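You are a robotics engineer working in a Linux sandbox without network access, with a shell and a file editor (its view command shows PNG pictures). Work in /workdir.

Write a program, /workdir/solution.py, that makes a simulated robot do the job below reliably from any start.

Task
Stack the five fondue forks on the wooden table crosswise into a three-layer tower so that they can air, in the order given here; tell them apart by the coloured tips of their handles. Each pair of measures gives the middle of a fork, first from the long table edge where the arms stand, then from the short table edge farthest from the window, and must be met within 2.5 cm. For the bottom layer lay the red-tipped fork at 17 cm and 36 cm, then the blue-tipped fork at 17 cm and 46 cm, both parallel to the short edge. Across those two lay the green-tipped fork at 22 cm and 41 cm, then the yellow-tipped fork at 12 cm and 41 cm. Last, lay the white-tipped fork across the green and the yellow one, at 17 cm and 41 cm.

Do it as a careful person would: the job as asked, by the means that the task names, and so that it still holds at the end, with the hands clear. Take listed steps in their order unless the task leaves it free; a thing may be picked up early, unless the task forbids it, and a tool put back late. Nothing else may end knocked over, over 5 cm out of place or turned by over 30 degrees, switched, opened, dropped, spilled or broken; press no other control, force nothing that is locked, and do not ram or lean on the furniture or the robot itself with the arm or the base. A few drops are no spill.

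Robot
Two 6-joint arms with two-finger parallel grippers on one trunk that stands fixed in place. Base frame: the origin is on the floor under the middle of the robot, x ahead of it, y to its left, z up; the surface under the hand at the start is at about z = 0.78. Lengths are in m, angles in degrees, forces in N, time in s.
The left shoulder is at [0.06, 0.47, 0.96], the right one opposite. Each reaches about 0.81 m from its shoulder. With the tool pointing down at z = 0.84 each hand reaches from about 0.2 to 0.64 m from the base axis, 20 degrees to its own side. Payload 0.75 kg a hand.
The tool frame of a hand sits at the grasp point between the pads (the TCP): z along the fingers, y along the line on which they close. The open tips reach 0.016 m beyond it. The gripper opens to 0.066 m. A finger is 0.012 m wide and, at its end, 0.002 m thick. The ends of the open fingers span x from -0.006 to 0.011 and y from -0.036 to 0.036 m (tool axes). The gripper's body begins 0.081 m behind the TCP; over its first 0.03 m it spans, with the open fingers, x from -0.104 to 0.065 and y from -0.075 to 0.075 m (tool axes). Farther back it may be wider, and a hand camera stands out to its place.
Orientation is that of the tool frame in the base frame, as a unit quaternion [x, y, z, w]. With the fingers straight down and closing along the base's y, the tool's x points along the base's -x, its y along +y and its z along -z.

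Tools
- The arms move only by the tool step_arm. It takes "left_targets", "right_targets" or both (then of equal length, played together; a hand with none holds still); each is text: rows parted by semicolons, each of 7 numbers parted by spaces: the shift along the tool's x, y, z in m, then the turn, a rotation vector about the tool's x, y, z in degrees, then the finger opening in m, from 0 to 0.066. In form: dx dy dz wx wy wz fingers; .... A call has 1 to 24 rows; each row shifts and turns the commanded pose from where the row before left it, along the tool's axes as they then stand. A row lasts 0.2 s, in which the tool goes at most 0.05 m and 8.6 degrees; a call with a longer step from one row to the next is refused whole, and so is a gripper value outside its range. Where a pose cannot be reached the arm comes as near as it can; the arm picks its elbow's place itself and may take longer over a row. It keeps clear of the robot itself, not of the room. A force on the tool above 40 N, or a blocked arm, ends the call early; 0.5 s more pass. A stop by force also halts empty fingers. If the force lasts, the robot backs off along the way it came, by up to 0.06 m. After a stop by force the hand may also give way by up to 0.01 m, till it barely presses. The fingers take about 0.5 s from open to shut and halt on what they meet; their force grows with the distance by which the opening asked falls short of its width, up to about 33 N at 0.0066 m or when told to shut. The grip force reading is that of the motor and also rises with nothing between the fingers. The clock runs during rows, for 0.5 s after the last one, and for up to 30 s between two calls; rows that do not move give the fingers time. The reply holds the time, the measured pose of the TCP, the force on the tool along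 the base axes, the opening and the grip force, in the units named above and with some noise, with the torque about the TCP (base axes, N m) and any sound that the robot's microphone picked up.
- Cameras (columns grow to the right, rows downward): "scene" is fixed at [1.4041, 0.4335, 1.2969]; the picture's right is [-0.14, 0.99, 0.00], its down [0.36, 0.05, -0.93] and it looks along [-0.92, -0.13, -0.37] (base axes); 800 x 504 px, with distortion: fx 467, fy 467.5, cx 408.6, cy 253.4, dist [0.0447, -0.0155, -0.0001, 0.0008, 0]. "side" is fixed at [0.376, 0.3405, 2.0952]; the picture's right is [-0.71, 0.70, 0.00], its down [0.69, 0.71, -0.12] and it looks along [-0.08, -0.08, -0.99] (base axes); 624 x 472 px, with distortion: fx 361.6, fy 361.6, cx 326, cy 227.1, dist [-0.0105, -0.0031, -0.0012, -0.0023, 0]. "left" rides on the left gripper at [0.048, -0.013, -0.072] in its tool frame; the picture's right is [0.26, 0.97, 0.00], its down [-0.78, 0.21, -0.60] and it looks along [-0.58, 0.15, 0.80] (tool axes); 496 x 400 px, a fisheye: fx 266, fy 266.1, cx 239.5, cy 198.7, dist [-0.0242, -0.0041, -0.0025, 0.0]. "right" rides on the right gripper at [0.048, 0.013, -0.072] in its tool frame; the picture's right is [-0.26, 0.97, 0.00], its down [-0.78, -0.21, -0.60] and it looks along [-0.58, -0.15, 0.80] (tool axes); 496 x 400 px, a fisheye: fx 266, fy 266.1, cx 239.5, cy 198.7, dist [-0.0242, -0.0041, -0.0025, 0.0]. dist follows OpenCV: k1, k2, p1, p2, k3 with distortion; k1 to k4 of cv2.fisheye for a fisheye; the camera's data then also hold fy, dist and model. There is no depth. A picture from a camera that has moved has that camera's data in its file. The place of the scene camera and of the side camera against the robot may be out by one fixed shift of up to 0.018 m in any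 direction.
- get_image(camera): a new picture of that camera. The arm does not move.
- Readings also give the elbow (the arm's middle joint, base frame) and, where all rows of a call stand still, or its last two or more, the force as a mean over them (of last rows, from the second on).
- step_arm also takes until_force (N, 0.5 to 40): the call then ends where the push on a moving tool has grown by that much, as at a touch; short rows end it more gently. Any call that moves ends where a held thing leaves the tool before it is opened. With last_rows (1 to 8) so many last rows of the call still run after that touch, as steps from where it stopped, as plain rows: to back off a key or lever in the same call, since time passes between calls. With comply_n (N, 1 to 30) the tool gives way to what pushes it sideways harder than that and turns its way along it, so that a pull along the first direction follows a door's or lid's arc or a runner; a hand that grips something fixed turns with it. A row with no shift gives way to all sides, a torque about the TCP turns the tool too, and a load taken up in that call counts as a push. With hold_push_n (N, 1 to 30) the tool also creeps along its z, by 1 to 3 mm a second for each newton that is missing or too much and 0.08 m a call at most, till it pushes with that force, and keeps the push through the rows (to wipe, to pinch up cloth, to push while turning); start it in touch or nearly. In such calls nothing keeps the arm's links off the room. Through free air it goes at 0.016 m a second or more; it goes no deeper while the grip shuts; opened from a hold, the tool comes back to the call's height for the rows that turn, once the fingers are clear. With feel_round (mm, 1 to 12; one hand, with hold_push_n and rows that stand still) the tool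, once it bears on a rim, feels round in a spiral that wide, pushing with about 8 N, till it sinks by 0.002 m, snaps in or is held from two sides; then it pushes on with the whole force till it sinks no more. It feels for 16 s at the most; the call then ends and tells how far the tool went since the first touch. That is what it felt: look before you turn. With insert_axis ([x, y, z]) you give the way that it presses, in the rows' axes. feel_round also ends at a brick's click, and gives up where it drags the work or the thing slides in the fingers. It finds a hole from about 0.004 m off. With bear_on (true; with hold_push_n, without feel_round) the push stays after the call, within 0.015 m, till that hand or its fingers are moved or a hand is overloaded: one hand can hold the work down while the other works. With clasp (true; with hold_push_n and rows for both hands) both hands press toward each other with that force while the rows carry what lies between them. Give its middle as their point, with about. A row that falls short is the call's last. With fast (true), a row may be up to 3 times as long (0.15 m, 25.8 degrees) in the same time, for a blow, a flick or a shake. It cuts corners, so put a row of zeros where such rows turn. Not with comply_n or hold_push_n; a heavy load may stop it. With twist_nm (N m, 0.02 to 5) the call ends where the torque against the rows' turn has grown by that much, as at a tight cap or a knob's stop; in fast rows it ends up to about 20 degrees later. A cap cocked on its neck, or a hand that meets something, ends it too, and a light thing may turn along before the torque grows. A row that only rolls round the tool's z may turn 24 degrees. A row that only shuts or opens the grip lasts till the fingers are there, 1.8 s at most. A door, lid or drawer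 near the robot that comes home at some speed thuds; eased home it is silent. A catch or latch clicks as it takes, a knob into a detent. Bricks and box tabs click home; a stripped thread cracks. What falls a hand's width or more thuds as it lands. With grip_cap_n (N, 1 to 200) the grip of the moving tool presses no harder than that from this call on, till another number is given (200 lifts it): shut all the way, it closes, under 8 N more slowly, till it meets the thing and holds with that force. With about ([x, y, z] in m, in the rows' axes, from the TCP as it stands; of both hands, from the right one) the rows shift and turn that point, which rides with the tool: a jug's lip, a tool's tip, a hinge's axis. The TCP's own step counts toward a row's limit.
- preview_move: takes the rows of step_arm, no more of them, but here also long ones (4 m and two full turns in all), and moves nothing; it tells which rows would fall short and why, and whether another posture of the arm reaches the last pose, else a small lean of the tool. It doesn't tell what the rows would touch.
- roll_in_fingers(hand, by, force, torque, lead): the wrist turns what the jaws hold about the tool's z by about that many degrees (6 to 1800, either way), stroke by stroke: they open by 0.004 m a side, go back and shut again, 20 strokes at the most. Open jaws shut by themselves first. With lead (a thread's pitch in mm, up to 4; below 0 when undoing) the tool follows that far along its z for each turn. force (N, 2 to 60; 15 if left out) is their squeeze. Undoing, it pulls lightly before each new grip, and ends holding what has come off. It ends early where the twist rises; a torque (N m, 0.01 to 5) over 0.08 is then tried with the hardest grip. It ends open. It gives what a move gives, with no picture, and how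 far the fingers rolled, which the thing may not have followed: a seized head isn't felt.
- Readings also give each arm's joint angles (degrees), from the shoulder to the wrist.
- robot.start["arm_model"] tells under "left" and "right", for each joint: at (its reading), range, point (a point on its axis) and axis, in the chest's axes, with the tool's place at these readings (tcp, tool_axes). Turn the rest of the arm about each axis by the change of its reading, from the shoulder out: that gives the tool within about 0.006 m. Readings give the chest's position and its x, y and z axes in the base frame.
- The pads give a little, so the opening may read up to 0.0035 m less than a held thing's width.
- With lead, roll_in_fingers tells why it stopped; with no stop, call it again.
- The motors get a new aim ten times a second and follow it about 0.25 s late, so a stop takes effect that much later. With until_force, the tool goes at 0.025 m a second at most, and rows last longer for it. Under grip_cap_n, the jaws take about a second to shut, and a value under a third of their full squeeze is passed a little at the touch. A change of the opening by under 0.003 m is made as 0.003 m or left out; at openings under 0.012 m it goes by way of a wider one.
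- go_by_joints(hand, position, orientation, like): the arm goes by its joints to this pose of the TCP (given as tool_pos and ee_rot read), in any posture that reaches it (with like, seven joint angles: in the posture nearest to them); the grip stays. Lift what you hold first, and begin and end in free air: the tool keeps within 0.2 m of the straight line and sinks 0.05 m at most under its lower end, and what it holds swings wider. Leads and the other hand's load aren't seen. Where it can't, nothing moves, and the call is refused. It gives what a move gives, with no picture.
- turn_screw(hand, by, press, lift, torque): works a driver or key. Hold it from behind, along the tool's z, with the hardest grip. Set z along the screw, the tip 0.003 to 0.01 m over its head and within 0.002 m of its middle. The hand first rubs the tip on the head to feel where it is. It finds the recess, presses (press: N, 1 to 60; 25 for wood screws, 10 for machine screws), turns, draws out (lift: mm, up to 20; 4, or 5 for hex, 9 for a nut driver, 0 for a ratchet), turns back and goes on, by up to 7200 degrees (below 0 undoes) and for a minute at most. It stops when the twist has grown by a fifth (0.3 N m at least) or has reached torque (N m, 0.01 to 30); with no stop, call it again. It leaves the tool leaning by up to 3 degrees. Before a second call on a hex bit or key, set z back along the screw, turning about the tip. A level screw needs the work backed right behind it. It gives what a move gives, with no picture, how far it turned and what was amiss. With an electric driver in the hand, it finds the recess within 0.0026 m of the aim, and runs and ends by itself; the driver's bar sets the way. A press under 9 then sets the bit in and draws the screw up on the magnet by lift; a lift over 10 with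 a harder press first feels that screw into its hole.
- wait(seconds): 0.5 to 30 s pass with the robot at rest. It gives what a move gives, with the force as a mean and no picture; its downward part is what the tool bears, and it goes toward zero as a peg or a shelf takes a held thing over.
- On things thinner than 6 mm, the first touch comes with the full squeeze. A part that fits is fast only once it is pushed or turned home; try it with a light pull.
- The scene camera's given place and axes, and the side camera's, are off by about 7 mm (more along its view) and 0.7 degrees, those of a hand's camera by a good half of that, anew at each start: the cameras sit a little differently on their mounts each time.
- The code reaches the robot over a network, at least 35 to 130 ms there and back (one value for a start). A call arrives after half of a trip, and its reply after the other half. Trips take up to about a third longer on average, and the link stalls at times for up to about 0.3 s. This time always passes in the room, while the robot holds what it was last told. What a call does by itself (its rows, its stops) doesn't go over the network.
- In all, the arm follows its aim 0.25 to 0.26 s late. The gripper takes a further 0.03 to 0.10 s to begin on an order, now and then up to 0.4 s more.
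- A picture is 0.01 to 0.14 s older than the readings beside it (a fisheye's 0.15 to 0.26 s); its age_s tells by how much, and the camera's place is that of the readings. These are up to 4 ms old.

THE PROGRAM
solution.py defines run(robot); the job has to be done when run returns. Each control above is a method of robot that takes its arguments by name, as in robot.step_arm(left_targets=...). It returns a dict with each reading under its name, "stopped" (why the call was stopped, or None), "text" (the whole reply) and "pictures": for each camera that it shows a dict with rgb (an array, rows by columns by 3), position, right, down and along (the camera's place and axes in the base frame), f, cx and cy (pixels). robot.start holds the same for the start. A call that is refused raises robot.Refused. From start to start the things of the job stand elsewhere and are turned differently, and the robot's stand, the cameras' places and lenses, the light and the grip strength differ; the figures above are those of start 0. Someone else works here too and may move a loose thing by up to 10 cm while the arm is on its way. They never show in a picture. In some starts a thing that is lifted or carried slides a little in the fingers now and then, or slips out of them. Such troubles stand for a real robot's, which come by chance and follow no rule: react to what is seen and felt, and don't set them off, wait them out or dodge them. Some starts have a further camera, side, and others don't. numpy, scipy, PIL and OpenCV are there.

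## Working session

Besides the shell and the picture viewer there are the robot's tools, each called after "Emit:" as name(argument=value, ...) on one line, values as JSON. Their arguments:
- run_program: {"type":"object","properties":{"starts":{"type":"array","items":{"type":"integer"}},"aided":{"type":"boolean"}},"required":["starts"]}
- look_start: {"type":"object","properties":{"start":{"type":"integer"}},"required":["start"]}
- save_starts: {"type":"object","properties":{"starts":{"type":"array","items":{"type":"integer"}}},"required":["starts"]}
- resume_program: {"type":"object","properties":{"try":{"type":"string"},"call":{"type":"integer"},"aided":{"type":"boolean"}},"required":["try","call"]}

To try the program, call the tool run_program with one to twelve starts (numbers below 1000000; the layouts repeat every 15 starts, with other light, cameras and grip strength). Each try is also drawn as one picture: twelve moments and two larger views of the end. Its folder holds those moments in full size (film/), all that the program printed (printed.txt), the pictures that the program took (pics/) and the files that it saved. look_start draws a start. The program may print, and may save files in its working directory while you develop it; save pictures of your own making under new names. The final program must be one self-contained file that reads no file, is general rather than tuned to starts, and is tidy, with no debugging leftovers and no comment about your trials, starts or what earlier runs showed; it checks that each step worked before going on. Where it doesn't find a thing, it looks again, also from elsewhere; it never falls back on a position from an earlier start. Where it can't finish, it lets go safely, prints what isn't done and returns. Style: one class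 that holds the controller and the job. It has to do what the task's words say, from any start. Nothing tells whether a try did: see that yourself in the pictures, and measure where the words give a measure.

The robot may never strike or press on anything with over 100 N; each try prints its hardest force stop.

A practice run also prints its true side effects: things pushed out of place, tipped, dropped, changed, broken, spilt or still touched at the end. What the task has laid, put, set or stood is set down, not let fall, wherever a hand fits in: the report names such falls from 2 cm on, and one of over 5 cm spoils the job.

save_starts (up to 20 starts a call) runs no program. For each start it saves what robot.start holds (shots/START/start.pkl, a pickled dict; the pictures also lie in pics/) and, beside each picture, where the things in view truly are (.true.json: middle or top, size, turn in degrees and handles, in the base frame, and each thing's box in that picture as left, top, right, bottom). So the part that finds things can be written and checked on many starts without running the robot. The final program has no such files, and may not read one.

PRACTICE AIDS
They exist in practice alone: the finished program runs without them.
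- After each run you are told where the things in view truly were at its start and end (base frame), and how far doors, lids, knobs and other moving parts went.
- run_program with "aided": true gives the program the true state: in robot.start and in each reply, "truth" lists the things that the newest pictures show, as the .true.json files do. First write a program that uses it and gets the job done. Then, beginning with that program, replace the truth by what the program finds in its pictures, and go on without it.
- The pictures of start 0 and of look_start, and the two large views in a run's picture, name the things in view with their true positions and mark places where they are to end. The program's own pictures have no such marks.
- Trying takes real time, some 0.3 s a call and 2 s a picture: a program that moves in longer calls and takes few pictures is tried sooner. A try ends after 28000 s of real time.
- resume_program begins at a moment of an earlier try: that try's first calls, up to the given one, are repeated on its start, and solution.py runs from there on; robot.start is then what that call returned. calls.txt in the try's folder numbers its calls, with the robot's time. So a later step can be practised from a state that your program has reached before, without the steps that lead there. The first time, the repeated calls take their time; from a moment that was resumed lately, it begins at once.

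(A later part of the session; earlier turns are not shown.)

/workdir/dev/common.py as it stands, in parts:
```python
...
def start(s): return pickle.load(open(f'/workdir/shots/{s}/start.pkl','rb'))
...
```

View /workdir/v/o.png

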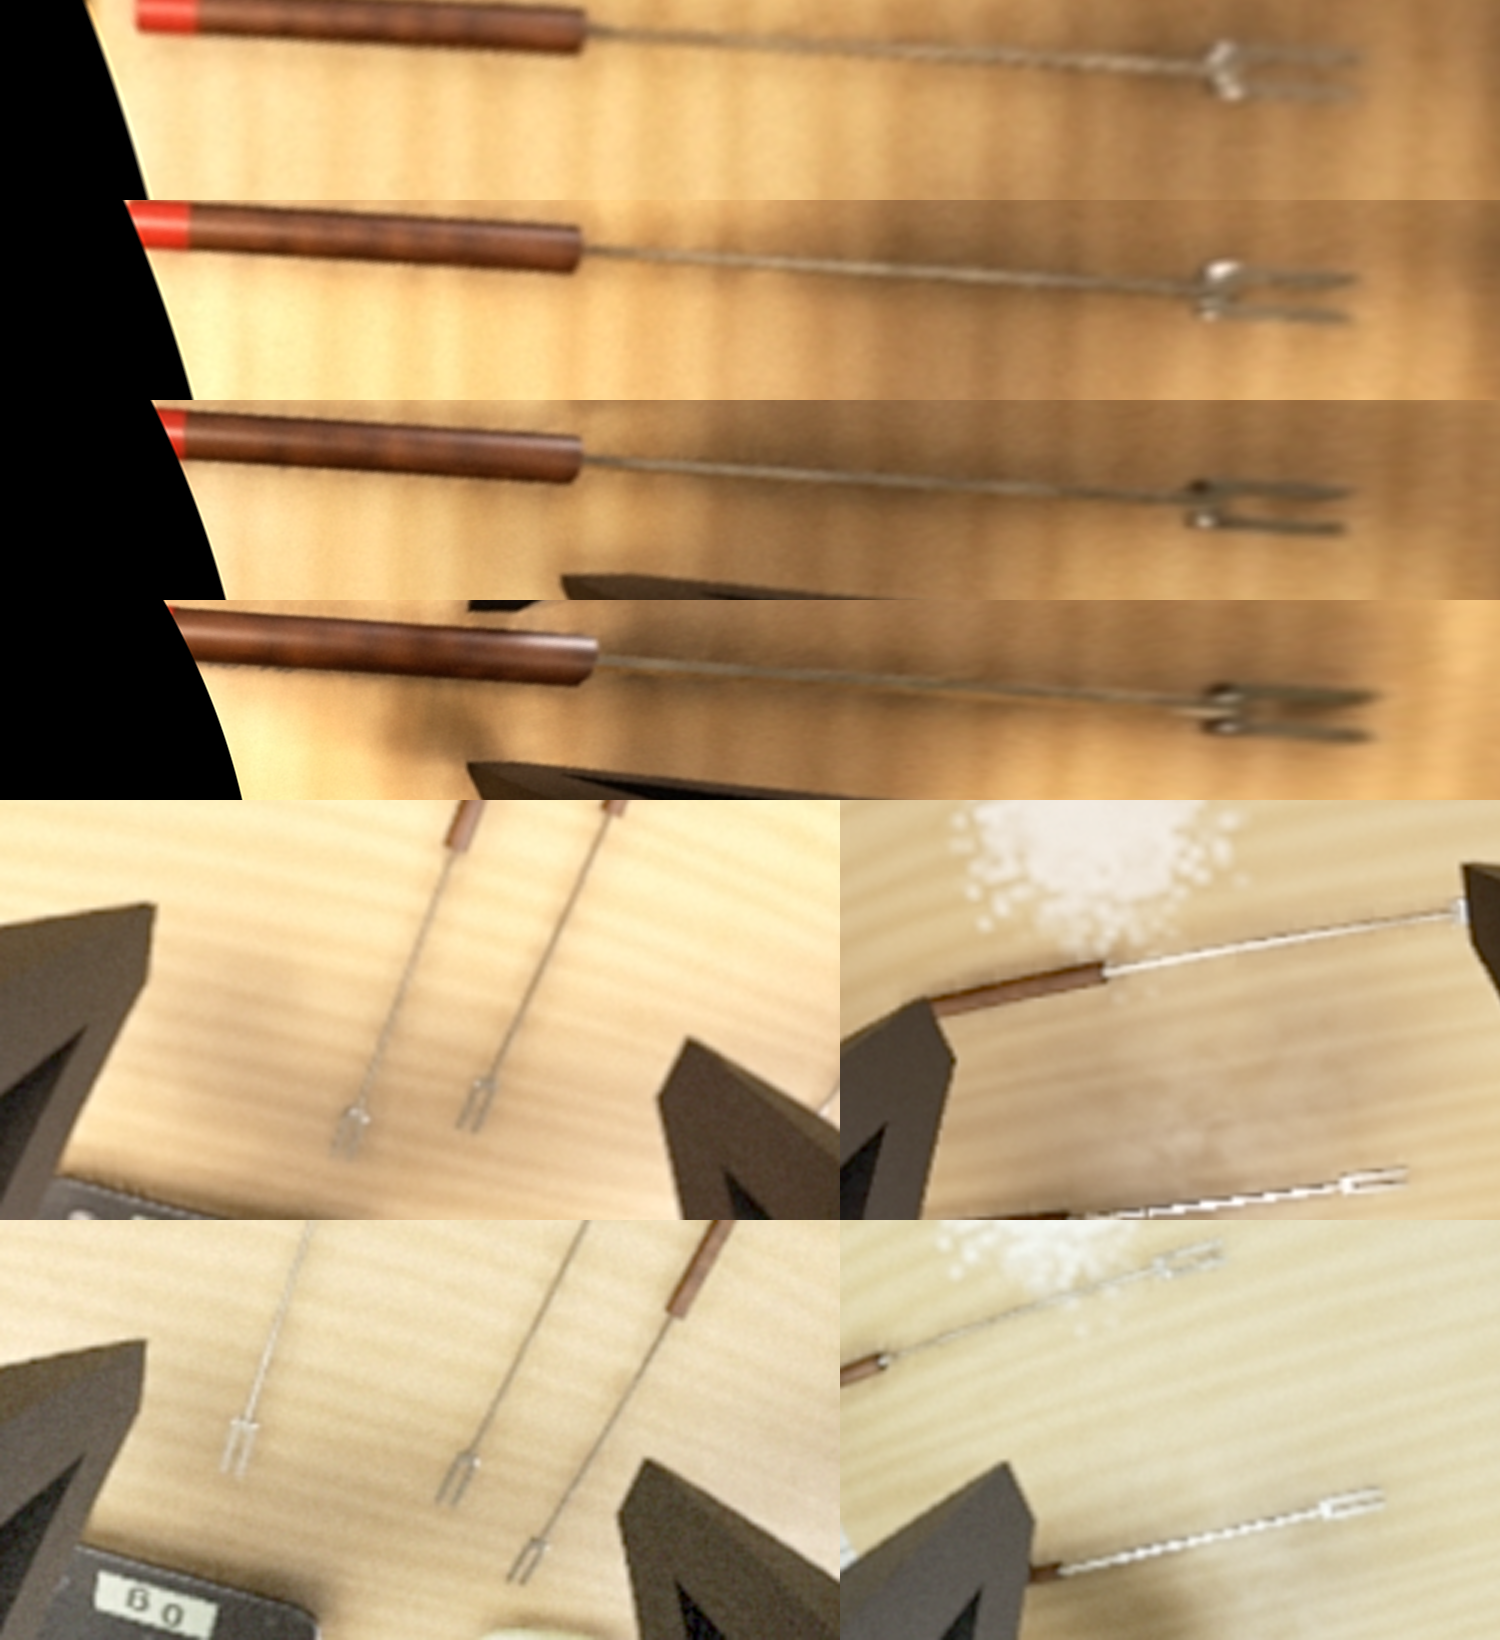

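```bash
cd /workdir; cat > solution.py <<'EOF'
import numpy as np, pickle
from scipy.spatial.transform import Rotation as Rot
DOWN=Rot.from_quat([0,1,0,0])
SH={'left':np.array([0.06,0.47,0.96]),'right':np.array([0.06,-0.47,0.96])}
PAD=np.array([0.002,0,0.011])
def ori(yaw,pitch=0,roll=0):
    return Rot.from_euler('ZXY',[yaw,roll,-pitch],degrees=True)*DOWN
class X:
    def __init__(s,robot):
        s.r=robot; s.last=robot.start; s.log=[]
        s.cmd={h:(np.array(robot.start[h+'_tool_pos']),Rot.from_quat(robot.start[h+'_ee_rot'])) for h in('left','right')}
        s.op={'left':0.066,'right':0.066}
        s.log.append(('start',robot.start))
    def pose(s,h): return np.array(s.last[h+'_tool_pos']),Rot.from_quat(s.last[h+'_ee_rot'])
    def send(s,h,p,R=None,op=None,step=0.03,tag='',still=0,**kw):
        p0,R0=s.cmd[h]; R=R0 if R is None else R; p=np.array(p,float)
        if op is not None: s.op[h]=op
        rv=(R0.inv()*R).as_rotvec()
        n=min(22,max(1,int(np.ceil(max(np.linalg.norm(p-p0)/step,np.degrees(np.linalg.norm(rv))/8)))))
        rows=[]
        for i in range(n):
            Ri=R0*Rot.from_rotvec(rv*i/n)
            rows.append(' '.join('%.5f'%v for v in [*Ri.inv().apply((p-p0)/n),*np.degrees(rv/n),s.op[h]]))
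        rows+=['0 0 0 0 0 0 %.4f'%s.op[h]]*still
        r=s.r.step_arm(**{h+'_targets':';'.join(rows)},**kw)
        s.cmd[h]=(p,R); s.last=r
        s.log.append(('move',h,tag,p,R.as_quat(),{k:v for k,v in r.items() if k!='pictures'}))
        q,Q=s.pose(h)
        extra=[l for l in r['text'].split('\n') if not l.startswith(('left','right','chest','time_s'))]
        print(h[0],tag,'t',r['time_s'],'pos',q,'err',((q-p)*1000).round(1),np.degrees((Q*R.inv()).as_rotvec()).round(1),'F',r[h+'_ft_force'],'op',r[h+'_opening'],r['stopped'],extra)
        return r
    def move(s,h,g,R,tag='',n=2,**kw):
        p=np.array(g)-R.apply(PAD)
        s.send(h,p,R,tag=tag,**kw)
        for i in range(n):
            q,Q=s.pose(h)
            if np.linalg.norm(p-q)<0.002: break
            s.send(h,s.cmd[h][0]+p-q,R,tag=tag+'+')
    def pad(s,h):
        q,Q=s.pose(h); return q+Q.apply(PAD)
    def pic(s,h,tag):
        r=s.r.get_image(camera=h); s.log.append(('pic',h,tag,r,{k:v for k,v in s.last.items() if k!='pictures'}))
        s.truth=[t for t in r['truth'] if 'fork' in t['name']]
        print('  pic',tag,s.pad(h).round(4),[(t['centre'],t['yaw'],t['tilt']) for t in s.truth])
        return r
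    def reach(s,h,g,R): return np.linalg.norm(np.array(g)-R.apply(PAD+[0,0,0.2])-SH[h])
    def lean(s,h,g,yaw):
        best=None
        for pitch in range(0,21,2):
            for roll in range(-22,23,2):
                if s.reach(h,g,ori(yaw,pitch,roll))<0.58:
                    c=pitch**2*1.5+roll**2
                    if best is None or c<best[0]: best=(c,pitch,roll)
        return best
    def near(s,xy):
        t=min(s.truth,key=lambda t:np.linalg.norm(np.array(t['centre'][:2])-xy)); return np.array(t['centre']),t['yaw']
    def lower(s,h,z):
        for k in range(8):
            a=s.pad(h)[2]
            d=min(0.02,max(0.003,a-z))
            s.send(h,s.cmd[h][0]-[0,0,d],tag='lower',step=0.005)
            b=s.pad(h)[2]
            if b<z+0.006 and a-b<0.4*d and k>0: break
    def carry(s,h,xy,yaw,goal,gyaw,gz,name):
        GR=0.045
        U=lambda a:np.array([np.cos(np.radians(a)),np.sin(np.radians(a)),0])
        G=np.array([*goal,gz])-GR*U(gyaw)
        _,pitch,roll=s.lean(h,G,gyaw)
        print('=====',name,h,pitch,roll)
        R=ori(yaw,pitch)
        g=np.array([*xy,0.785])-GR*U(yaw)
        s.move(h,g+[0,0,0.10]-0.02*U(yaw),R,op=0.024,tag='hover',n=0); s.pic(h,name+' hover')
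        c,_=s.near(xy); g=c-GR*U(yaw); g[2]=0.785
        s.move(h,g+[0,0,0.025],R,tag='low'); s.pic(h,name+' low')
        s.lower(h,0.785); s.pic(h,name+' down')
        s.send(h,s.cmd[h][0]+[0,0,0.008],tag='ease')
        s.send(h,s.cmd[h][0],op=0,tag='close'); s.pic(h,name+' closed')
        s.move(h,g+[0,0,0.045],R,tag='lift',n=0); s.pic(h,name+' lift')
        R=ori(gyaw,pitch,roll)
        s.move(h,[G[0],G[1],0.83],R,tag='carry',n=0)
        s.move(h,G+[0,0,0.015],R,tag='over'); s.pic(h,name+' over')
        s.lower(h,gz); s.pic(h,name+' set')
        s.send(h,s.cmd[h][0]+[0,0,0.006],tag='ease')
        s.send(h,s.cmd[h][0],op=0.02,tag='open'); s.pic(h,name+' open')
        s.move(h,G+[0,0,0.10]-0.02*U(gyaw),R,tag='up',n=0); s.pic(h,name+' up')
def run(robot):
    x=X(robot)
    try: job(x,robot)
    finally: pickle.dump(x.log,open('log.pkl','wb'))
def job(x,robot):
    T=robot.start['truth']
    tb=[t for t in T if 'table' in t['name']][0]; c=np.array(tb['top'][:2])-[0.14,0.85]
    F=[t for t in T if 'fork' in t['name']]
    r,b,w=sorted([t['centre'][:2] for t in F if t['yaw']==0],key=lambda p:p[1])
    g,y=sorted([t['centre'][:2] for t in F if t['yaw']!=0])
    home={'left':[0.33,0.25,0.95],'right':[0.35,-0.3,0.95]}
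    x.move('right',home['right'],DOWN,n=0)
    for name,xy,yaw,goal,z in [('red',r,0,(.17,.36),.785),('blue',b,0,(.17,.46),.785),('green',g,90,(.22,.41),.7915),('yellow',y,90,(.12,.41),.795),('white',w,0,(.17,.41),.80)]:
        goal=c+goal; h='left' if yaw==0 else 'right'
        if name=='red':
            mid=np.array([c[0]+0.13,0.0])
            x.carry(h,xy,yaw,mid,0,0.785,name+'1'); x.move(h,home[h],DOWN,n=0); h='right'; xy=mid
        x.carry(h,xy,yaw,goal,yaw,z,name)
        if name!='green': x.move(h,home[h],DOWN,n=0)
    robot.wait(seconds=5); x.pic('left','end')
EOF
```

```text
(no output)
```

Emit:
run_program(starts=[0,3,9], aided=true)

```text
start 0: the program ran to its end; ended at 148 s after 175 calls; force stops 0; side effects: none; picture: runs/003_start0/film.png
truly, at the start (base frame, m): fondue fork middle [0.386, 0.159, 0.785], turned 0.0 degrees; table edge top [0.39, 0.4, 0.78], turned 0.0 degrees; fondue fork middle [0.352, 0.209, 0.785], turned 0.0 degrees; fondue fork middle [0.435, -0.252, 0.785], turned 90.0 degrees; fondue fork middle [0.553, -0.308, 0.785], turned 90.0 degrees; fondue fork middle [0.363, 0.373, 0.785], turned 0.0 degrees; kitchen scale tare button middle [0.574, 0.045, 0.799], slid to -0.0 (shut 0.0, open 0.002); chicory leaf middle [0.546, 0.316, 0.785], turned -89.0 degrees; flake roller crank middle [0.684, -0.39, 0.882], turned to -0.0 degrees (shut 0.0, open 360.0); chicory leaf middle [0.6, 0.318, 0.785], turned -91.0 degrees; kitchen scale middle [0.66, 0.1, 0.789], turned -90.0 degrees; chicory leaf middle [0.541, 0.443, 0.785], turned -90.0 degrees; apple ring middle [0.672, 0.276, 0.784], turned -97.0 degrees
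truly, at the end (base frame, m): fondue fork middle [0.412, -0.104, 0.785], turned 3.0 degrees; table edge top [0.39, 0.4, 0.78], turned 0.0 degrees; fondue fork middle [0.416, 0.01, 0.785], turned 3.0 degrees; fondue fork middle [0.47, -0.047, 0.789], turned 91.0 degrees; fondue fork middle [0.371, -0.048, 0.795], turned 92.0 degrees; fondue fork middle [0.418, -0.044, 0.796], turned -2.0 degrees; chicory leaf middle [0.546, 0.316, 0.785], turned -89.0 degrees; chicory leaf middle [0.6, 0.318, 0.785], turned -91.0 degrees; chicory leaf middle [0.541, 0.443, 0.785], turned -90.0 degrees; flake roller crank middle [0.684, -0.39, 0.882], turned to -0.0 degrees (shut 0.0, open 360.0); kitchen scale tare button middle [0.574, 0.045, 0.799], slid to -0.0 (shut 0.0, open 0.002); chicory leaf middle [0.602, 0.442, 0.785], turned -91.0 degrees; apple ring middle [0.672, 0.276, 0.784], turned -97.0 degrees; kitchen scale middle [0.66, 0.1, 0.789], turned -90.0 degrees; apple ring middle [0.672, 0.365, 0.784], turned -96.0 degrees; apple ring middle [0.673, 0.454, 0.784], turned -114.0 degrees
truly, parts that move: kitchen scale tare button slides from 0 (shut) to 2 (open) mm: -0 at the start, -0 to -0 on the way, -0 at the end; flake roller crank turns from 0 (shut) to 360 (open) degrees: -0 at the start, -0 to -0 on the way, -0 at the end
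2.0, 0), ([0.363, 0.375, 0.785], 3.0, 2)]
l lift t 129.4 pos [0.3137 0.3751 0.8345] err [-5.5  2.1 -6.6] [0.1 1.3 0.2] F [-1.0, 1.5, -10.6] op 0.0097 None []
  pic white lift [0.3122 0.3751 0.8234] [([0.412, -0.104, 0.785], 3.0, 0), ([0.416, 0.01, 0.785], 3.0, 0), ([0.47, -0.047, 0.789], 91.0, 0), ([0.371, -0.048, 0.795], 92.0, 0), ([0.358, 0.376, 0.822], 3.0, 2)]
l carry t 132.9 pos [ 0.377  -0.0364  0.8425] err [0.8 2.4 1.4] [ 0.3 -0.3 -0.2] F [-15.3, 26.7, -0.9] op 0.0097 None []
l over t 133.7 pos [ 0.3787 -0.0392  0.8331] err [ 2.5 -0.4  7. ] [ 0.  -0.4 -0.2] F [-1.1, 1.8, 5.0] op 0.0097 None []
l over+ t 134.5 pos [ 0.377  -0.0393  0.8259] err [ 3.2 -0.8  6.9] [-0.1 -0.4 -0.2] F [5.1, -7.9, 5.4] op 0.0097 None []
  pic white over [ 0.3758 -0.0405  0.8148] [([0.412, -0.104, 0.785], 3.0, 0), ([0.416, 0.01, 0.785], 3.0, 0), ([0.47, -0.047, 0.789], 91.0, 0), ([0.371, -0.048, 0.795], 92.0, 0), ([0.42, -0.042, 0.813], 3.0, 8)]
l lower t 135.7 pos [ 0.3768 -0.0396  0.8116] err [ 3.  -1.1  7.4] [-0.1 -0.4 -0.2] F [-3.1, 5.1, 5.9] op 0.0097 None []
l lower t 136.5 pos [ 0.378  -0.0403  0.8115] err [ 4.2 -1.8 10.3] [-0.5 -0.7 -0.3] F [6.6, -9.6, 9.6] op 0.0097 None []
  pic white set [ 0.3769 -0.0416  0.8004] [([0.412, -0.104, 0.785], 3.0, 0), ([0.416, 0.01, 0.785], 3.0, 0), ([0.47, -0.047, 0.789], 91.0, 0), ([0.371, -0.048, 0.795], 92.0, 1), ([0.421, -0.044, 0.798], 3.0, 9)]
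l ease t 137.4 pos [ 0.3778 -0.0402  0.8114] err [ 4.  -1.7  4.2] [-0.3 -0.6 -0.2] F [0.3, 1.5, 3.4] op 0.0097 None []
l open t 138.4 pos [ 0.3768 -0.0399  0.8113] err [ 3.  -1.4  4.1] [-0.3 -0.4 -0.2] F [-3.4, 5.1, 1.8] op 0.0199 None []
  pic white open [ 0.3756 -0.0411  0.8002] [([0.412, -0.104, 0.785], 3.0, 0), ([0.416, 0.01, 0.785], 3.0, 0), ([0.47, -0.047, 0.789], 91.0, 0), ([0.371, -0.048, 0.795], 92.0, 0), ([0.42, -0.044, 0.796], 3.0, 3)]
l up t 139.9 pos [ 0.3557 -0.0334  0.8856] err [ -0.5   5.4 -25.5] [ 2.2  1.1 -0.2] F [-1.3, 3.9, -7.6] op 0.0199 None []
  pic white up [ 0.3543 -0.0341  0.8745] [([0.412, -0.104, 0.785], 3.0, 0), ([0.416, 0.01, 0.785], 3.0, 0), ([0.47, -0.047, 0.789], 91.0, 0), ([0.371, -0.048, 0.795], 92.0, 0), ([0.418, -0.044, 0.796], -2.0, 3)]
l  t 142.6 pos [0.3347 0.2465 0.9567] err [ 2.7 -3.5 -4.3] [-0.1  0.5  0.2] F [12.4, -10.8, -1.2] op 0.0199 None []
  pic end [0.3326 0.2465 0.9457] [([0.412, -0.104, 0.785], 3.0, 0), ([0.416, 0.01, 0.785], 3.0, 0), ([0.47, -0.047, 0.789], 91.0, 0), ([0.371, -0.048, 0.795], 92.0, 0), ([0.418, -0.044, 0.796], -2.0, 3)]

start 3: the program ran to its end; ended at 141 s after 172 calls; force stops 0; side effects: none; picture: runs/003_start3/film.png
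truly, at the start (base frame, m): fondue fork middle [0.381, 0.12, 0.785], turned 0.0 degrees; table edge top [0.39, 0.35, 0.78], turned 0.0 degrees; fondue fork middle [0.389, 0.207, 0.785], turned 0.0 degrees; fondue fork middle [0.475, -0.334, 0.785], turned 90.0 degrees; fondue fork middle [0.531, -0.353, 0.785], turned 90.0 degrees; fondue fork middle [0.354, 0.257, 0.785], turned 0.0 degrees; kitchen scale tare button middle [0.574, -0.005, 0.799], slid to -0.0 (shut 0.0, open 0.002); chicory leaf middle [0.546, 0.266, 0.785], turned -89.0 degrees; chicory leaf middle [0.6, 0.268, 0.785], turned -91.0 degrees; kitchen scale middle [0.66, 0.05, 0.789], turned -90.0 degrees; chicory leaf middle [0.541, 0.393, 0.785], turned -90.0 degrees; apple ring middle [0.672, 0.226, 0.784], turned -97.0 degrees; flake roller crank middle [0.684, -0.44, 0.882], turned to -0.0 degrees (shut 0.0, open 360.0); chicory leaf middle [0.602, 0.392, 0.785], turned -91.0 degrees; apple ring middle [0.672, 0.315, 0.784], turned -96.0 degrees
truly, at the end (base frame, m): fondue fork middle [0.42, -0.153, 0.785], turned -8.0 degrees; table edge top [0.39, 0.35, 0.78], turned 0.0 degrees; fondue fork middle [0.416, -0.039, 0.785], turned 4.0 degrees; fondue fork middle [0.473, -0.095, 0.789], turned 82.0 degrees; fondue fork middle [0.375, -0.096, 0.792], turned 81.0 degrees; fondue fork middle [0.417, -0.09, 0.796], turned 4.0 degrees; chicory leaf middle [0.546, 0.266, 0.785], turned -89.0 degrees; chicory leaf middle [0.541, 0.393, 0.785], turned -90.0 degrees; chicory leaf middle [0.6, 0.268, 0.785], turned -91.0 degrees; chicory leaf middle [0.602, 0.392, 0.785], turned -91.0 degrees; flake roller crank middle [0.684, -0.44, 0.882], turned to -0.0 degrees (shut 0.0, open 360.0);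 apple ring middle [0.672, 0.226, 0.784], turned -97.0 degrees; kitchen scale tare button middle [0.574, -0.005, 0.799], slid to -0.0 (shut 0.0, open 0.002); apple ring middle [0.672, 0.315, 0.784], turned -96.0 degrees; apple ring middle [0.673, 0.404, 0.784], turned -114.0 degrees; kitchen scale middle [0.66, 0.05, 0.789], turned -90.0 degrees
truly, parts that move: kitchen scale tare button slides from 0 (shut) to 2 (open) mm: -0 at the start, -0 to -0 on the way, -0 at the end; flake roller crank turns from 0 (shut) to 360 (open) degrees: -0 at the start, -0 to -0 on the way, -0 at the end
op 0.0101 None []
  pic white lift [0.3059 0.2604 0.8221] [([0.42, -0.153, 0.785], -8.0, 0), ([0.416, -0.039, 0.785], 4.0, 0), ([0.473, -0.095, 0.789], 82.0, 0), ([0.375, -0.096, 0.792], 81.0, 3), ([0.349, 0.263, 0.821], 5.0, 1)]
l carry t 124.9 pos [ 0.378  -0.0842  0.8419] err [2.2 2.4 1.3] [ 0.5 -0.3 -0.1] F [-16.0, 27.8, 0.1] op 0.0097 None []
l over t 125.7 pos [ 0.3799 -0.0881  0.8341] err [ 4.1 -1.5  8.5] [-0.3 -0.7  0.1] F [4.0, -6.3, 5.7] op 0.0097 None []
l over+ t 126.5 pos [ 0.3755 -0.0857  0.8198] err [ 3.7 -0.7  2.7] [ 0.  -0.5  0.1] F [6.1, -9.9, 4.5] op 0.0097 None []
l over+ t 127.2 pos [ 0.3744 -0.0839  0.8187] err [ 2.3  2.  -4.2] [ 0.5 -0.1  0. ] F [-7.2, 11.9, -1.3] op 0.0097 None []
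  pic white over [ 0.3736 -0.0873  0.8081] [([0.42, -0.153, 0.785], -8.0, 0), ([0.416, -0.039, 0.785], 4.0, 0), ([0.473, -0.095, 0.789], 82.0, 0), ([0.375, -0.096, 0.792], 81.0, 3), ([0.416, -0.086, 0.808], 4.0, 18)]
l lower t 128.2 pos [ 0.3746 -0.0845  0.8177] err [2.5 1.4 2.9] [ 0.4 -0.3 -0.1] F [-12.9, 20.2, 3.0] op 0.0097 None []
l lower t 129.2 pos [ 0.376  -0.0868  0.8159] err [ 3.9 -0.9  8.1] [-0.3 -0.7  0.1] F [1.8, -1.8, 5.2] op 0.0097 None []
  pic white set [ 0.3753 -0.0903  0.8053] [([0.42, -0.153, 0.785], -8.0, 0), ([0.416, -0.039, 0.785], 4.0, 0), ([0.473, -0.095, 0.789], 82.0, 0), ([0.375, -0.096, 0.792], 81.0, 3), ([0.418, -0.089, 0.805], 4.0, 19)]
l ease t 130.0 pos [ 0.3756 -0.0861  0.8149] err [ 3.5 -0.2  1.1] [ 0.  -0.5  0.1] F [-6.2, 10.9, 1.9] op 0.0097 None []
l open t 130.8 pos [ 0.3755 -0.086   0.8147] err [ 3.4 -0.1  0.9] [ 0.  -0.5  0.1] F [-1.9, 2.1, 1.8] op 0.0199 None []
  pic white open [ 0.3748 -0.0894  0.8041] [([0.42, -0.153, 0.785], -8.0, 0), ([0.416, -0.039, 0.785], 4.0, 0), ([0.473, -0.095, 0.789], 82.0, 0), ([0.375, -0.096, 0.792], 81.0, 3), ([0.417, -0.09, 0.797], 4.0, 4)]
l up t 132.3 pos [ 0.3584 -0.0841  0.8843] err [  2.6   2.5 -26.3] [ 2.2  0.9 -0. ] F [-1.7, 3.9, -9.1] op 0.0199 None []
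  pic white up [ 0.3574 -0.0871  0.8736] [([0.42, -0.153, 0.785], -8.0, 0), ([0.416, -0.039, 0.785], 4.0, 0), ([0.473, -0.095, 0.789], 82.0, 0), ([0.375, -0.096, 0.792], 81.0, 3), ([0.417, -0.09, 0.796], 4.0, 3)]
l  t 135.3 pos [0.3359 0.2468 0.9551] err [ 3.9 -3.2 -5.9] [-0.2  0.5  0.2] F [12.7, -10.6, -0.5] op 0.0199 None []
  pic end [0.3338 0.2467 0.9441] [([0.42, -0.153, 0.785], -8.0, 0), ([0.416, -0.039, 0.785], 4.0, 0), ([0.473, -0.095, 0.789], 82.0, 0), ([0.375, -0.096, 0.792], 81.0, 3), ([0.417, -0.09, 0.796], 4.0, 3)]

start 9: the program ran to its end; ended at 189 s after 187 calls; force stops 0; side effects: none; picture: runs/003_start9/film.png
truly, at the start (base frame, m): fondue fork middle [0.405, 0.191, 0.785], turned 0.0 degrees; table edge top [0.44, 0.45, 0.78], turned 0.0 degrees; fondue fork middle [0.433, 0.262, 0.785], turned 0.0 degrees; fondue fork middle [0.495, -0.27, 0.785], turned 90.0 degrees; fondue fork middle [0.55, -0.216, 0.785], turned 90.0 degrees; fondue fork middle [0.438, 0.308, 0.785], turned 0.0 degrees; kitchen scale tare button middle [0.624, 0.095, 0.799], slid to -0.0 (shut 0.0, open 0.002); chicory leaf middle [0.596, 0.366, 0.785], turned -89.0 degrees; kitchen scale middle [0.71, 0.15, 0.789], turned -90.0 degrees
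truly, at the end (base frame, m): fondue fork middle [0.457, 0.113, 0.785], turned 6.0 degrees; table edge top [0.44, 0.45, 0.78], turned 0.0 degrees; fondue fork middle [0.471, 0.066, 0.785], turned 1.0 degrees; fondue fork middle [0.515, -0.004, 0.788], turned 86.0 degrees; fondue fork middle [0.409, 0.006, 0.792], turned 87.0 degrees; fondue fork middle [0.466, 0.015, 0.794], turned 1.0 degrees; chicory leaf middle [0.596, 0.366, 0.785], turned -89.0 degrees; kitchen scale tare button middle [0.624, 0.095, 0.799], slid to -0.0 (shut 0.0, open 0.002); chicory leaf middle [0.65, 0.368, 0.785], turned -91.0 degrees; chicory leaf middle [0.591, 0.493, 0.785], turned -90.0 degrees; kitchen scale middle [0.71, 0.15, 0.789], turned -90.0 degrees; apple ring middle [0.722, 0.326, 0.784], turned -97.0 degrees; chicory leaf middle [0.652, 0.492, 0.785], turned -91.0 degrees
truly, parts that move: kitchen scale tare button slides from 0 (shut) to 2 (open) mm: -0 at the start, -0 to -0 on the way, -0 at the end; flake roller crank turns from 0 (shut) to 360 (open) degrees: -0 at the start, -0 to -0 on the way, -0 at the end
904 0.3098 0.8293] err [ -4.6   1.8 -11.7] [0.3 1.7 0. ] F [-0.9, 1.1, -10.1] op 0.0099 None []
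  pic white lift [0.3881 0.3099 0.8184] [([0.457, 0.113, 0.785], 6.0, 0), ([0.471, 0.066, 0.785], 1.0, 0), ([0.515, -0.004, 0.788], 86.0, 1), ([0.415, 0.004, 0.792], 86.0, 3), ([0.432, 0.313, 0.818], 1.0, 2)]
l carry t 172.2 pos [0.4281 0.0147 0.8441] err [1.1 3.9 3.1] [0.2 0.  0.1] F [-12.3, 16.7, 0.7] op 0.0099 None []
l over t 173.0 pos [0.4303 0.0126 0.8334] err [3.3 1.8 7.4] [-0.4 -0.5  0. ] F [-2.2, 3.8, 3.5] op 0.0099 None []
l over+ t 173.8 pos [0.4282 0.0098 0.8272] err [4.5 0.9 8.7] [-0.4 -0.5  0. ] F [3.0, -3.4, 5.8] op 0.0099 None []
  pic white over [0.4263 0.009  0.8162] [([0.457, 0.113, 0.785], 6.0, 0), ([0.471, 0.066, 0.785], 1.0, 0), ([0.515, -0.004, 0.788], 86.0, 1), ([0.415, 0.004, 0.792], 86.0, 3), ([0.473, 0.014, 0.818], 1.0, 4)]
l lower t 175.4 pos [0.4268 0.0093 0.8085] err [3.1 0.4 6.2] [-0.  -0.2  0. ] F [-8.1, 11.0, 3.5] op 0.0099 None []
l lower t 176.2 pos [0.4279 0.0082 0.8066] err [ 4.2 -0.7  7.3] [-0.4 -0.3  0. ] F [0.1, -0.5, 4.3] op 0.0099 None []
l lower t 177.0 pos [0.4279 0.0075 0.806 ] err [ 4.2 -1.4  9.7] [-0.5 -0.5  0. ] F [5.7, -6.8, 7.1] op 0.0099 None []
  pic white set [0.426  0.0066 0.795 ] [([0.457, 0.113, 0.785], 6.0, 0), ([0.471, 0.066, 0.785], 1.0, 2), ([0.515, -0.004, 0.788], 86.0, 1), ([0.415, 0.004, 0.792], 86.0, 3), ([0.473, 0.012, 0.798], 1.0, 4)]
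l ease t 178.0 pos [0.4268 0.007  0.806 ] err [ 3.1 -1.9  3.7] [-0.5 -0.3  0. ] F [4.4, -5.7, 4.5] op 0.0099 None []
l open t 179.0 pos [0.4256 0.0088 0.8055] err [ 1.9 -0.1  3.2] [ 0.1 -0.1 -0.1] F [-7.2, 8.9, 1.6] op 0.0198 None []
  pic white open [0.4236 0.0081 0.7945] [([0.457, 0.113, 0.785], 6.0, 0), ([0.471, 0.066, 0.785], 1.0, 0), ([0.515, -0.004, 0.788], 86.0, 1), ([0.413, 0.004, 0.792], 86.0, 3), ([0.471, 0.011, 0.794], 1.0, 4)]
l up t 180.6 pos [0.4067 0.0134 0.8876] err [ -0.3   2.6 -23.4] [ 1.8  1.5 -0.1] F [1.5, 0.5, -8.4] op 0.0198 None []
  pic white up [0.4044 0.013  0.8767] [([0.457, 0.113, 0.785], 6.0, 0), ([0.471, 0.066, 0.785], 1.0, 0), ([0.515, -0.004, 0.788], 86.0, 1), ([0.409, 0.006, 0.792], 87.0, 3), ([0.466, 0.015, 0.794], 1.0, 4)]
l  t 183.1 pos [0.3346 0.2467 0.956 ] err [ 2.6 -3.3 -5. ] [0.2 0.6 0.1] F [11.7, -10.2, -1.4] op 0.0198 None []
  pic end [0.3325 0.2467 0.945 ] [([0.457, 0.113, 0.785], 6.0, 0), ([0.471, 0.066, 0.785], 1.0, 0), ([0.515, -0.004, 0.788], 86.0, 1), ([0.409, 0.006, 0.792], 87.0, 3), ([0.466, 0.015, 0.794], 1.0, 4)]
```

```bash
cd /workdir; sed -n '1,75p' runs/003_start9/printed.txt | sed -E 's/\), \(.*//' | cut -c1-170
```

```text
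r  t 2.0 pos [ 0.3521 -0.2968  0.9566] err [ 0.1  3.2 -4.4] [-0.3  1.   0. ] F [13.7, 9.3, 0.8] op 0.066 None []
===== red1 left 0 0
l hover t 3.7 pos [0.3441 0.1893 0.8955] err [ 2.1 -1.7 -0.5] [ 0.2  0.5 -0.2] F [8.6, -8.4, 1.4] op 0.0239 None []
  pic red1 hover [0.342  0.1894 0.8845] [([0.405, 0.191, 0.785], 0.0, 0
l low t 5.0 pos [0.3637 0.1862 0.8287] err [ 1.7 -4.8  7.7] [-0.6 -0.5  0. ] F [-0.1, -1.2, 5.0] op 0.0239 None []
l low+ t 5.8 pos [0.3627 0.1906 0.8204] err [ 2.4 -5.2  7.1] [-0.7 -0.7  0. ] F [1.3, -3.1, 5.8] op 0.0239 None []
  pic red1 low [0.3608 0.1905 0.8094] [([0.457, 0.113, 0.785], 6.0, 0
l lower t 7.6 pos [0.3629 0.1925 0.8007] err [ 2.6 -3.3  7.4] [-0.7 -0.6  0. ] F [0.0, -1.7, 5.3] op 0.0239 None []
l lower t 8.4 pos [0.3633 0.1921 0.7958] err [ 3.  -3.7  7.2] [-0.7 -0.6  0.1] F [1.7, -2.4, 6.3] op 0.0239 None []
l lower t 9.2 pos [0.3638 0.1921 0.7951] err [ 3.5 -3.7  9.5] [-0.8 -0.7  0.1] F [1.3, -0.9, 12.1] op 0.0239 None []
  pic red1 down [0.3619 0.1919 0.7841] [([0.457, 0.113, 0.785], 6.0, 0
l ease t 10.2 pos [0.3637 0.1923 0.7953] err [ 3.4 -3.5  1.7] [-0.7 -0.6  0.1] F [1.3, -1.0, -0.3] op 0.0242 None []
l close t 11.2 pos [0.3614 0.1941 0.7952] err [ 1.1 -1.7  1.6] [-0.2  0.   0.1] F [-0.5, 0.3, -0.3] op 0.0 None []
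  pic red1 closed [0.3594 0.1941 0.7842] [([0.457, 0.113, 0.785], 6.0, 0
l lift t 12.3 pos [0.3572 0.1952 0.8286] err [ -4.8   4.2 -12.4] [1.1 1.5 0.2] F [0.0, 1.4, -9.3] op 0.0 None []
  pic red1 lift [0.3549 0.1954 0.8177] [([0.457, 0.113, 0.785], 6.0, 0
l carry t 14.5 pos [0.3875 0.001  0.8457] err [0.5 1.  4.7] [0.  0.1 0.1] F [-15.0, 22.5, -0.4] op 0.0 None []
l over t 15.3 pos [ 0.3895 -0.0026  0.822 ] err [ 2.5 -2.6 11. ] [-0.5 -0.2  0.1] F [4.2, -4.0, 5.1] op 0.0 None []
l over+ t 16.1 pos [0.3863 0.0014 0.8053] err [ 1.8 -1.2  5.3] [-0.1 -0.1  0.1] F [5.3, -7.6, 3.1] op 0.0 None []
l over+ t 16.9 pos [0.3858 0.0022 0.8066] err [0.6 1.  0.9] [0.2 0.1 0.1] F [-14.7, 22.0, -0.2] op 0.0 None []
  pic red1 over [0.3838 0.0022 0.7956] [([0.457, 0.113, 0.785], 6.0, 0
l lower t 18.3 pos [0.3868 0.0009 0.801 ] err [ 1.6 -0.3  5.9] [0.1 0.  0.1] F [-11.2, 15.9, 3.0] op 0.0 None []
l lower t 19.4 pos [ 0.3881 -0.0011  0.7988] err [ 2.9 -2.3  8.7] [-0.5 -0.5  0.1] F [3.7, -3.5, 5.0] op 0.0 None []
l lower t 20.2 pos [ 0.3881 -0.0011  0.796 ] err [ 2.9 -2.3  8.9] [-0.5 -0.5  0.1] F [3.7, -4.4, 5.2] op 0.0 None []
l lower t 21.0 pos [ 0.3879 -0.0013  0.7939] err [ 2.7 -2.5  9.8] [-0.5 -0.5  0.1] F [4.2, -4.5, 9.6] op 0.0 None []
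l lower t 21.8 pos [ 0.388  -0.0013  0.7939] err [ 2.8 -2.5 12.8] [-0.5 -0.5  0.1] F [2.9, -4.1, 11.1] op 0.0 None []
  pic red1 set [ 0.3861 -0.0014  0.7829] [([0.457, 0.113, 0.785], 6.0, 0
l ease t 22.8 pos [ 0.3878 -0.0012  0.794 ] err [ 2.6 -2.4  6.9] [-0.5 -0.5  0. ] F [-15.1, 22.7, 3.8] op 0.0 None []
l open t 24.1 pos [3.883e-01 2.000e-04 7.941e-01] err [ 3.1 -1.   7. ] [-0.1 -0.2  0.1] F [-4.4, 6.7, 7.8] op 0.019 None []
  pic red1 open [3.863e-01 2.000e-04 7.831e-01] [([0.457, 0.113, 0.785], 6.0, 0
l up t 25.6 pos [0.3677 0.0039 0.8711] err [  0.7   3.9 -24.9] [1.9 1.3 0.1] F [0.3, 0.0, -9.0] op 0.02 None []
  pic red1 up [0.3655 0.0043 0.8602] [([0.457, 0.113, 0.785], 6.0, 0
l  t 28.1 pos [0.3331 0.2458 0.9553] err [ 1.1 -4.2 -5.7] [0.2 0.7 0. ] F [11.7, -10.2, -0.5] op 0.02 None []
===== red right 0 0
r hover t 31.0 pos [ 0.3697 -0.0017  0.9011] err [ 2.7 -1.7  5.1] [0.2 0.  0.1] F [-16.6, -25.4, -3.1] op 0.0242 None []
  pic red hover [ 0.3677 -0.0017  0.8901] [([0.457, 0.113, 0.785], 6.0, 0
r low t 32.2 pos [0.3814 0.03   0.8803] err [-32.6 -83.   59.3] [ 0.2 -0.1  0.1] F [-5.1, -9.6, 1.1] op 0.0242 None []
r low+ t 33.0 pos [0.3814 0.0305 0.8792] err [ -65.2 -165.5  117.5] [ 0.3 -0.1  0.1] F [-5.1, -7.9, 0.9] op 0.0242 None []
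r low+ t 33.9 pos [0.3811 0.0312 0.8772] err [ -98.1 -247.3  173.7] [ 0.3 -0.1  0.1] F [-4.6, -6.4, 2.1] op 0.0242 None []
  pic red low [0.3791 0.0313 0.8662] [([0.457, 0.113, 0.785], 6.0, 0
r lower t 35.7 pos [0.3791 0.0278 0.8326] err [-100.1 -250.7  149.1] [-1.8  1.1  0. ] F [5.3, 9.0, -6.2] op 0.0242 None []
r lower t 37.4 pos [0.3787 0.0269 0.8133] err [-100.5 -251.6  149.8] [-1.8  1.1  0. ] F [20.9, 32.7, -4.5] op 0.0242 None []
r lower t 38.8 pos [0.3803 0.0293 0.8072] err [ -98.9 -249.2  161. ] [-0.9  0.6  0. ] F [11.6, 17.4, -0.7] op 0.0242 None []
r lower t 40.0 pos [0.3811 0.0301 0.8005] err [ -98.1 -248.4  165.6] [-0.5  0.3  0. ] F [7.0, 10.1, -0.4] op 0.0242 None []
r lower t 40.8 pos [0.3809 0.03   0.7965] err [ -98.3 -248.5  166.1] [-0.5  0.3  0. ] F [12.8, 18.4, 0.4] op 0.0242 None []
r lower t 41.7 pos [0.3812 0.0304 0.796 ] err [ -98.  -248.1  168.6] [-0.3  0.2  0. ] F [6.2, 11.8, 1.3] op 0.0242 None []
  pic red down [0.3792 0.0303 0.785 ] [([0.457, 0.113, 0.785], 6.0, 0
r ease t 42.6 pos [0.3804 0.0292 0.7979] err [ -98.8 -249.3  162.5] [-0.8  0.5  0. ] F [-12.6, -19.4, -2.5] op 0.0242 None []
r close t 43.6 pos [0.3804 0.0291 0.7981] err [ -98.8 -249.4  162.7] [-0.8  0.5  0. ] F [5.1, 8.2, -1.6] op 0.0 None []
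  pic red closed [0.3783 0.0289 0.7871] [([0.457, 0.113, 0.785], 6.0, 0
r lift t 46.4 pos [ 0.3173 -0.1299  1.0041] err [ -96.7 -242.9  163.1] [-0.6  0.5 -0.1] F [11.8, 16.2, 2.7] op 0.0 None []
  pic red lift [ 0.3152 -0.13    0.9931] [([0.457, 0.113, 0.785], 6.0, 0
r carry t 48.3 pos [ 0.3308 -0.2865  1.0085] err [ -96.2 -246.5  167.5] [-0.2  0.9  0. ] F [12.7, 10.2, 4.5] op 0.0 None []
r over t 49.1 pos [ 0.3308 -0.2873  0.9868] err [ -96.2 -247.3  175.8] [ 0.6 -0.2  0. ] F [3.1, 3.7, 5.6] op 0.0 None []
r over+ t 51.9 pos [ 0.4266 -0.0423  0.8093] err [ -96.6 -249.6  174.1] [0.3 0.2 0. ] F [-17.6, -20.1, 0.9] op 0.0 None []
r over+ t 52.8 pos [ 0.4279 -0.0382  0.8107] err [ -95.7 -247.8  173.8] [0.3 0.1 0. ] F [-18.9, -23.7, 0.4] op 0.0 None []
  pic red over [ 0.4259 -0.0381  0.7997] [([0.457, 0.113, 0.785], 6.0, 0
r lower t 54.1 pos [ 0.4291 -0.0362  0.8009] err [ -94.5 -245.8  178.7] [ 0.6 -0.2  0. ] F [3.4, 2.6, 4.8] op 0.0 None []
r lower t 54.9 pos [ 0.4291 -0.0358  0.7965] err [ -94.5 -245.4  179.2] [ 0.7 -0.2  0. ] F [3.6, 5.3, 5.5] op 0.0 None []
r lower t 55.8 pos [ 0.4289 -0.0358  0.7939] err [ -94.7 -245.4  179.6] [ 0.7 -0.2  0. ] F [3.5, 3.4, 8.9] op 0.0 None []
r lower t 56.6 pos [ 0.429  -0.0358  0.7939] err [ -94.6 -245.4  182.6] [ 0.7 -0.2  0. ] F [-13.0, -17.1, 8.0] op 0.0 None []
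  pic red set [ 0.427  -0.0357  0.7829] [([0.457, 0.113, 0.785], 6.0, 0
r ease t 57.6 pos [ 0.4289 -0.0358  0.794 ] err [ -94.7 -245.4  176.7] [ 0.6 -0.2  0. ] F [-16.0, -19.6, 3.8] op 0.0 None []
r open t 58.6 pos [ 0.4282 -0.0348  0.7944] err [ -95.4 -244.4  177.1] [ 0.7 -0.2  0.1] F [-4.9, -5.6, 4.4] op 0.0198 None []
  pic red open [ 0.4262 -0.0347  0.7834] [([0.457, 0.113, 0.785], 6.0, 0
r up t 62.1 pos [ 0.3126 -0.2838  1.0622] err [ -94.4 -243.8  166.2] [0.  0.2 0. ] F [9.3, 8.1, 3.2] op 0.02 None []
  pic red up [ 0.3106 -0.2838  1.0512] [([0.457, 0.113, 0.785], 6.0, 0
r  t 64.9 pos [ 0.2532 -0.5476  1.1254] err [ -98.8 -247.6  164.4] [ 1.  -0.1  0. ] F [-6.1, 3.2, -10.5] op 0.02 None []
===== blue left 0 0
l hover t 66.2 pos [0.3698 0.2596 0.9042] err [-0.2 -2.4  8.2] [-0.8 -0.5  0.1] F [-0.3, -0.2, 6.1] op 0.0239 None []
  pic blue hover [0.3679 0.2594 0.8932] [([0.457, 0.113, 0.785], 6.0, 0
l low t 67.6 pos [0.3909 0.2592 0.8287] err [ 0.9 -2.8  7.7] [-0.7 -0.5  0.1] F [0.0, -0.9, 5.3] op 0.0239 None []
l low+ t 68.4 pos [0.3906 0.2603 0.821 ] err [ 1.5 -4.5  7.7] [-0.8 -0.6  0.1] F [3.2, -2.4, 7.2] op 0.0239 None []
  pic blue low [0.3887 0.2601 0.81  ] [([0.457, 0.113, 0.785], 6.0, 0
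l lower t 70.1 pos [0.3917 0.2606 0.8001] err [ 2.6 -4.2  6.8] [-0.8 -0.6  0.1] F [1.4, -0.8, 6.3] op 0.0239 None []
```

```bash
cd /workdir/dev; cat > a3.py <<'EOF'
from common import *
pics=[start(s)['pictures'][h] for s,h in [(0,'left'),(18,'left'),(8,'left'),(5,'right'),(18,'right')]]
for s,tags in [(3,['yellow hover','white up']),(0,['yellow low'])]:
    L=pickle.load(open(f'../runs/003_start{s}/log.pkl','rb'))
    pics+=[e[3]['pictures'][e[1]] for e in L if e[0]=='pic' and e[2] in tags]
cols=[]
for p in pics:
    im=cv2.GaussianBlur(p['rgb'].astype(np.float32),(0,0),0.7)+12
    l=np.log(im); red=l[...,0]-l[...,1]
    g=im[...,1]; m=g>np.percentile(g,60)
    r0=np.median(red[m]); g0=np.median(l[...,1][m])
    a=np.clip((red-r0)/0.5*200+50,0,255).astype(np.uint8)
    cols.append(np.vstack([p['rgb'][:300],np.dstack([a]*3)[:300]]))
cv2.imwrite('../v/o.png',cv2.resize(np.vstack([np.hstack(cols[:4]),np.hstack(cols[4:])])[...,::-1],None,fx=0.9,fy=0.9,interpolation=cv2.INTER_AREA))
EOF
python3 a3.py
```

```text
(no output)
```

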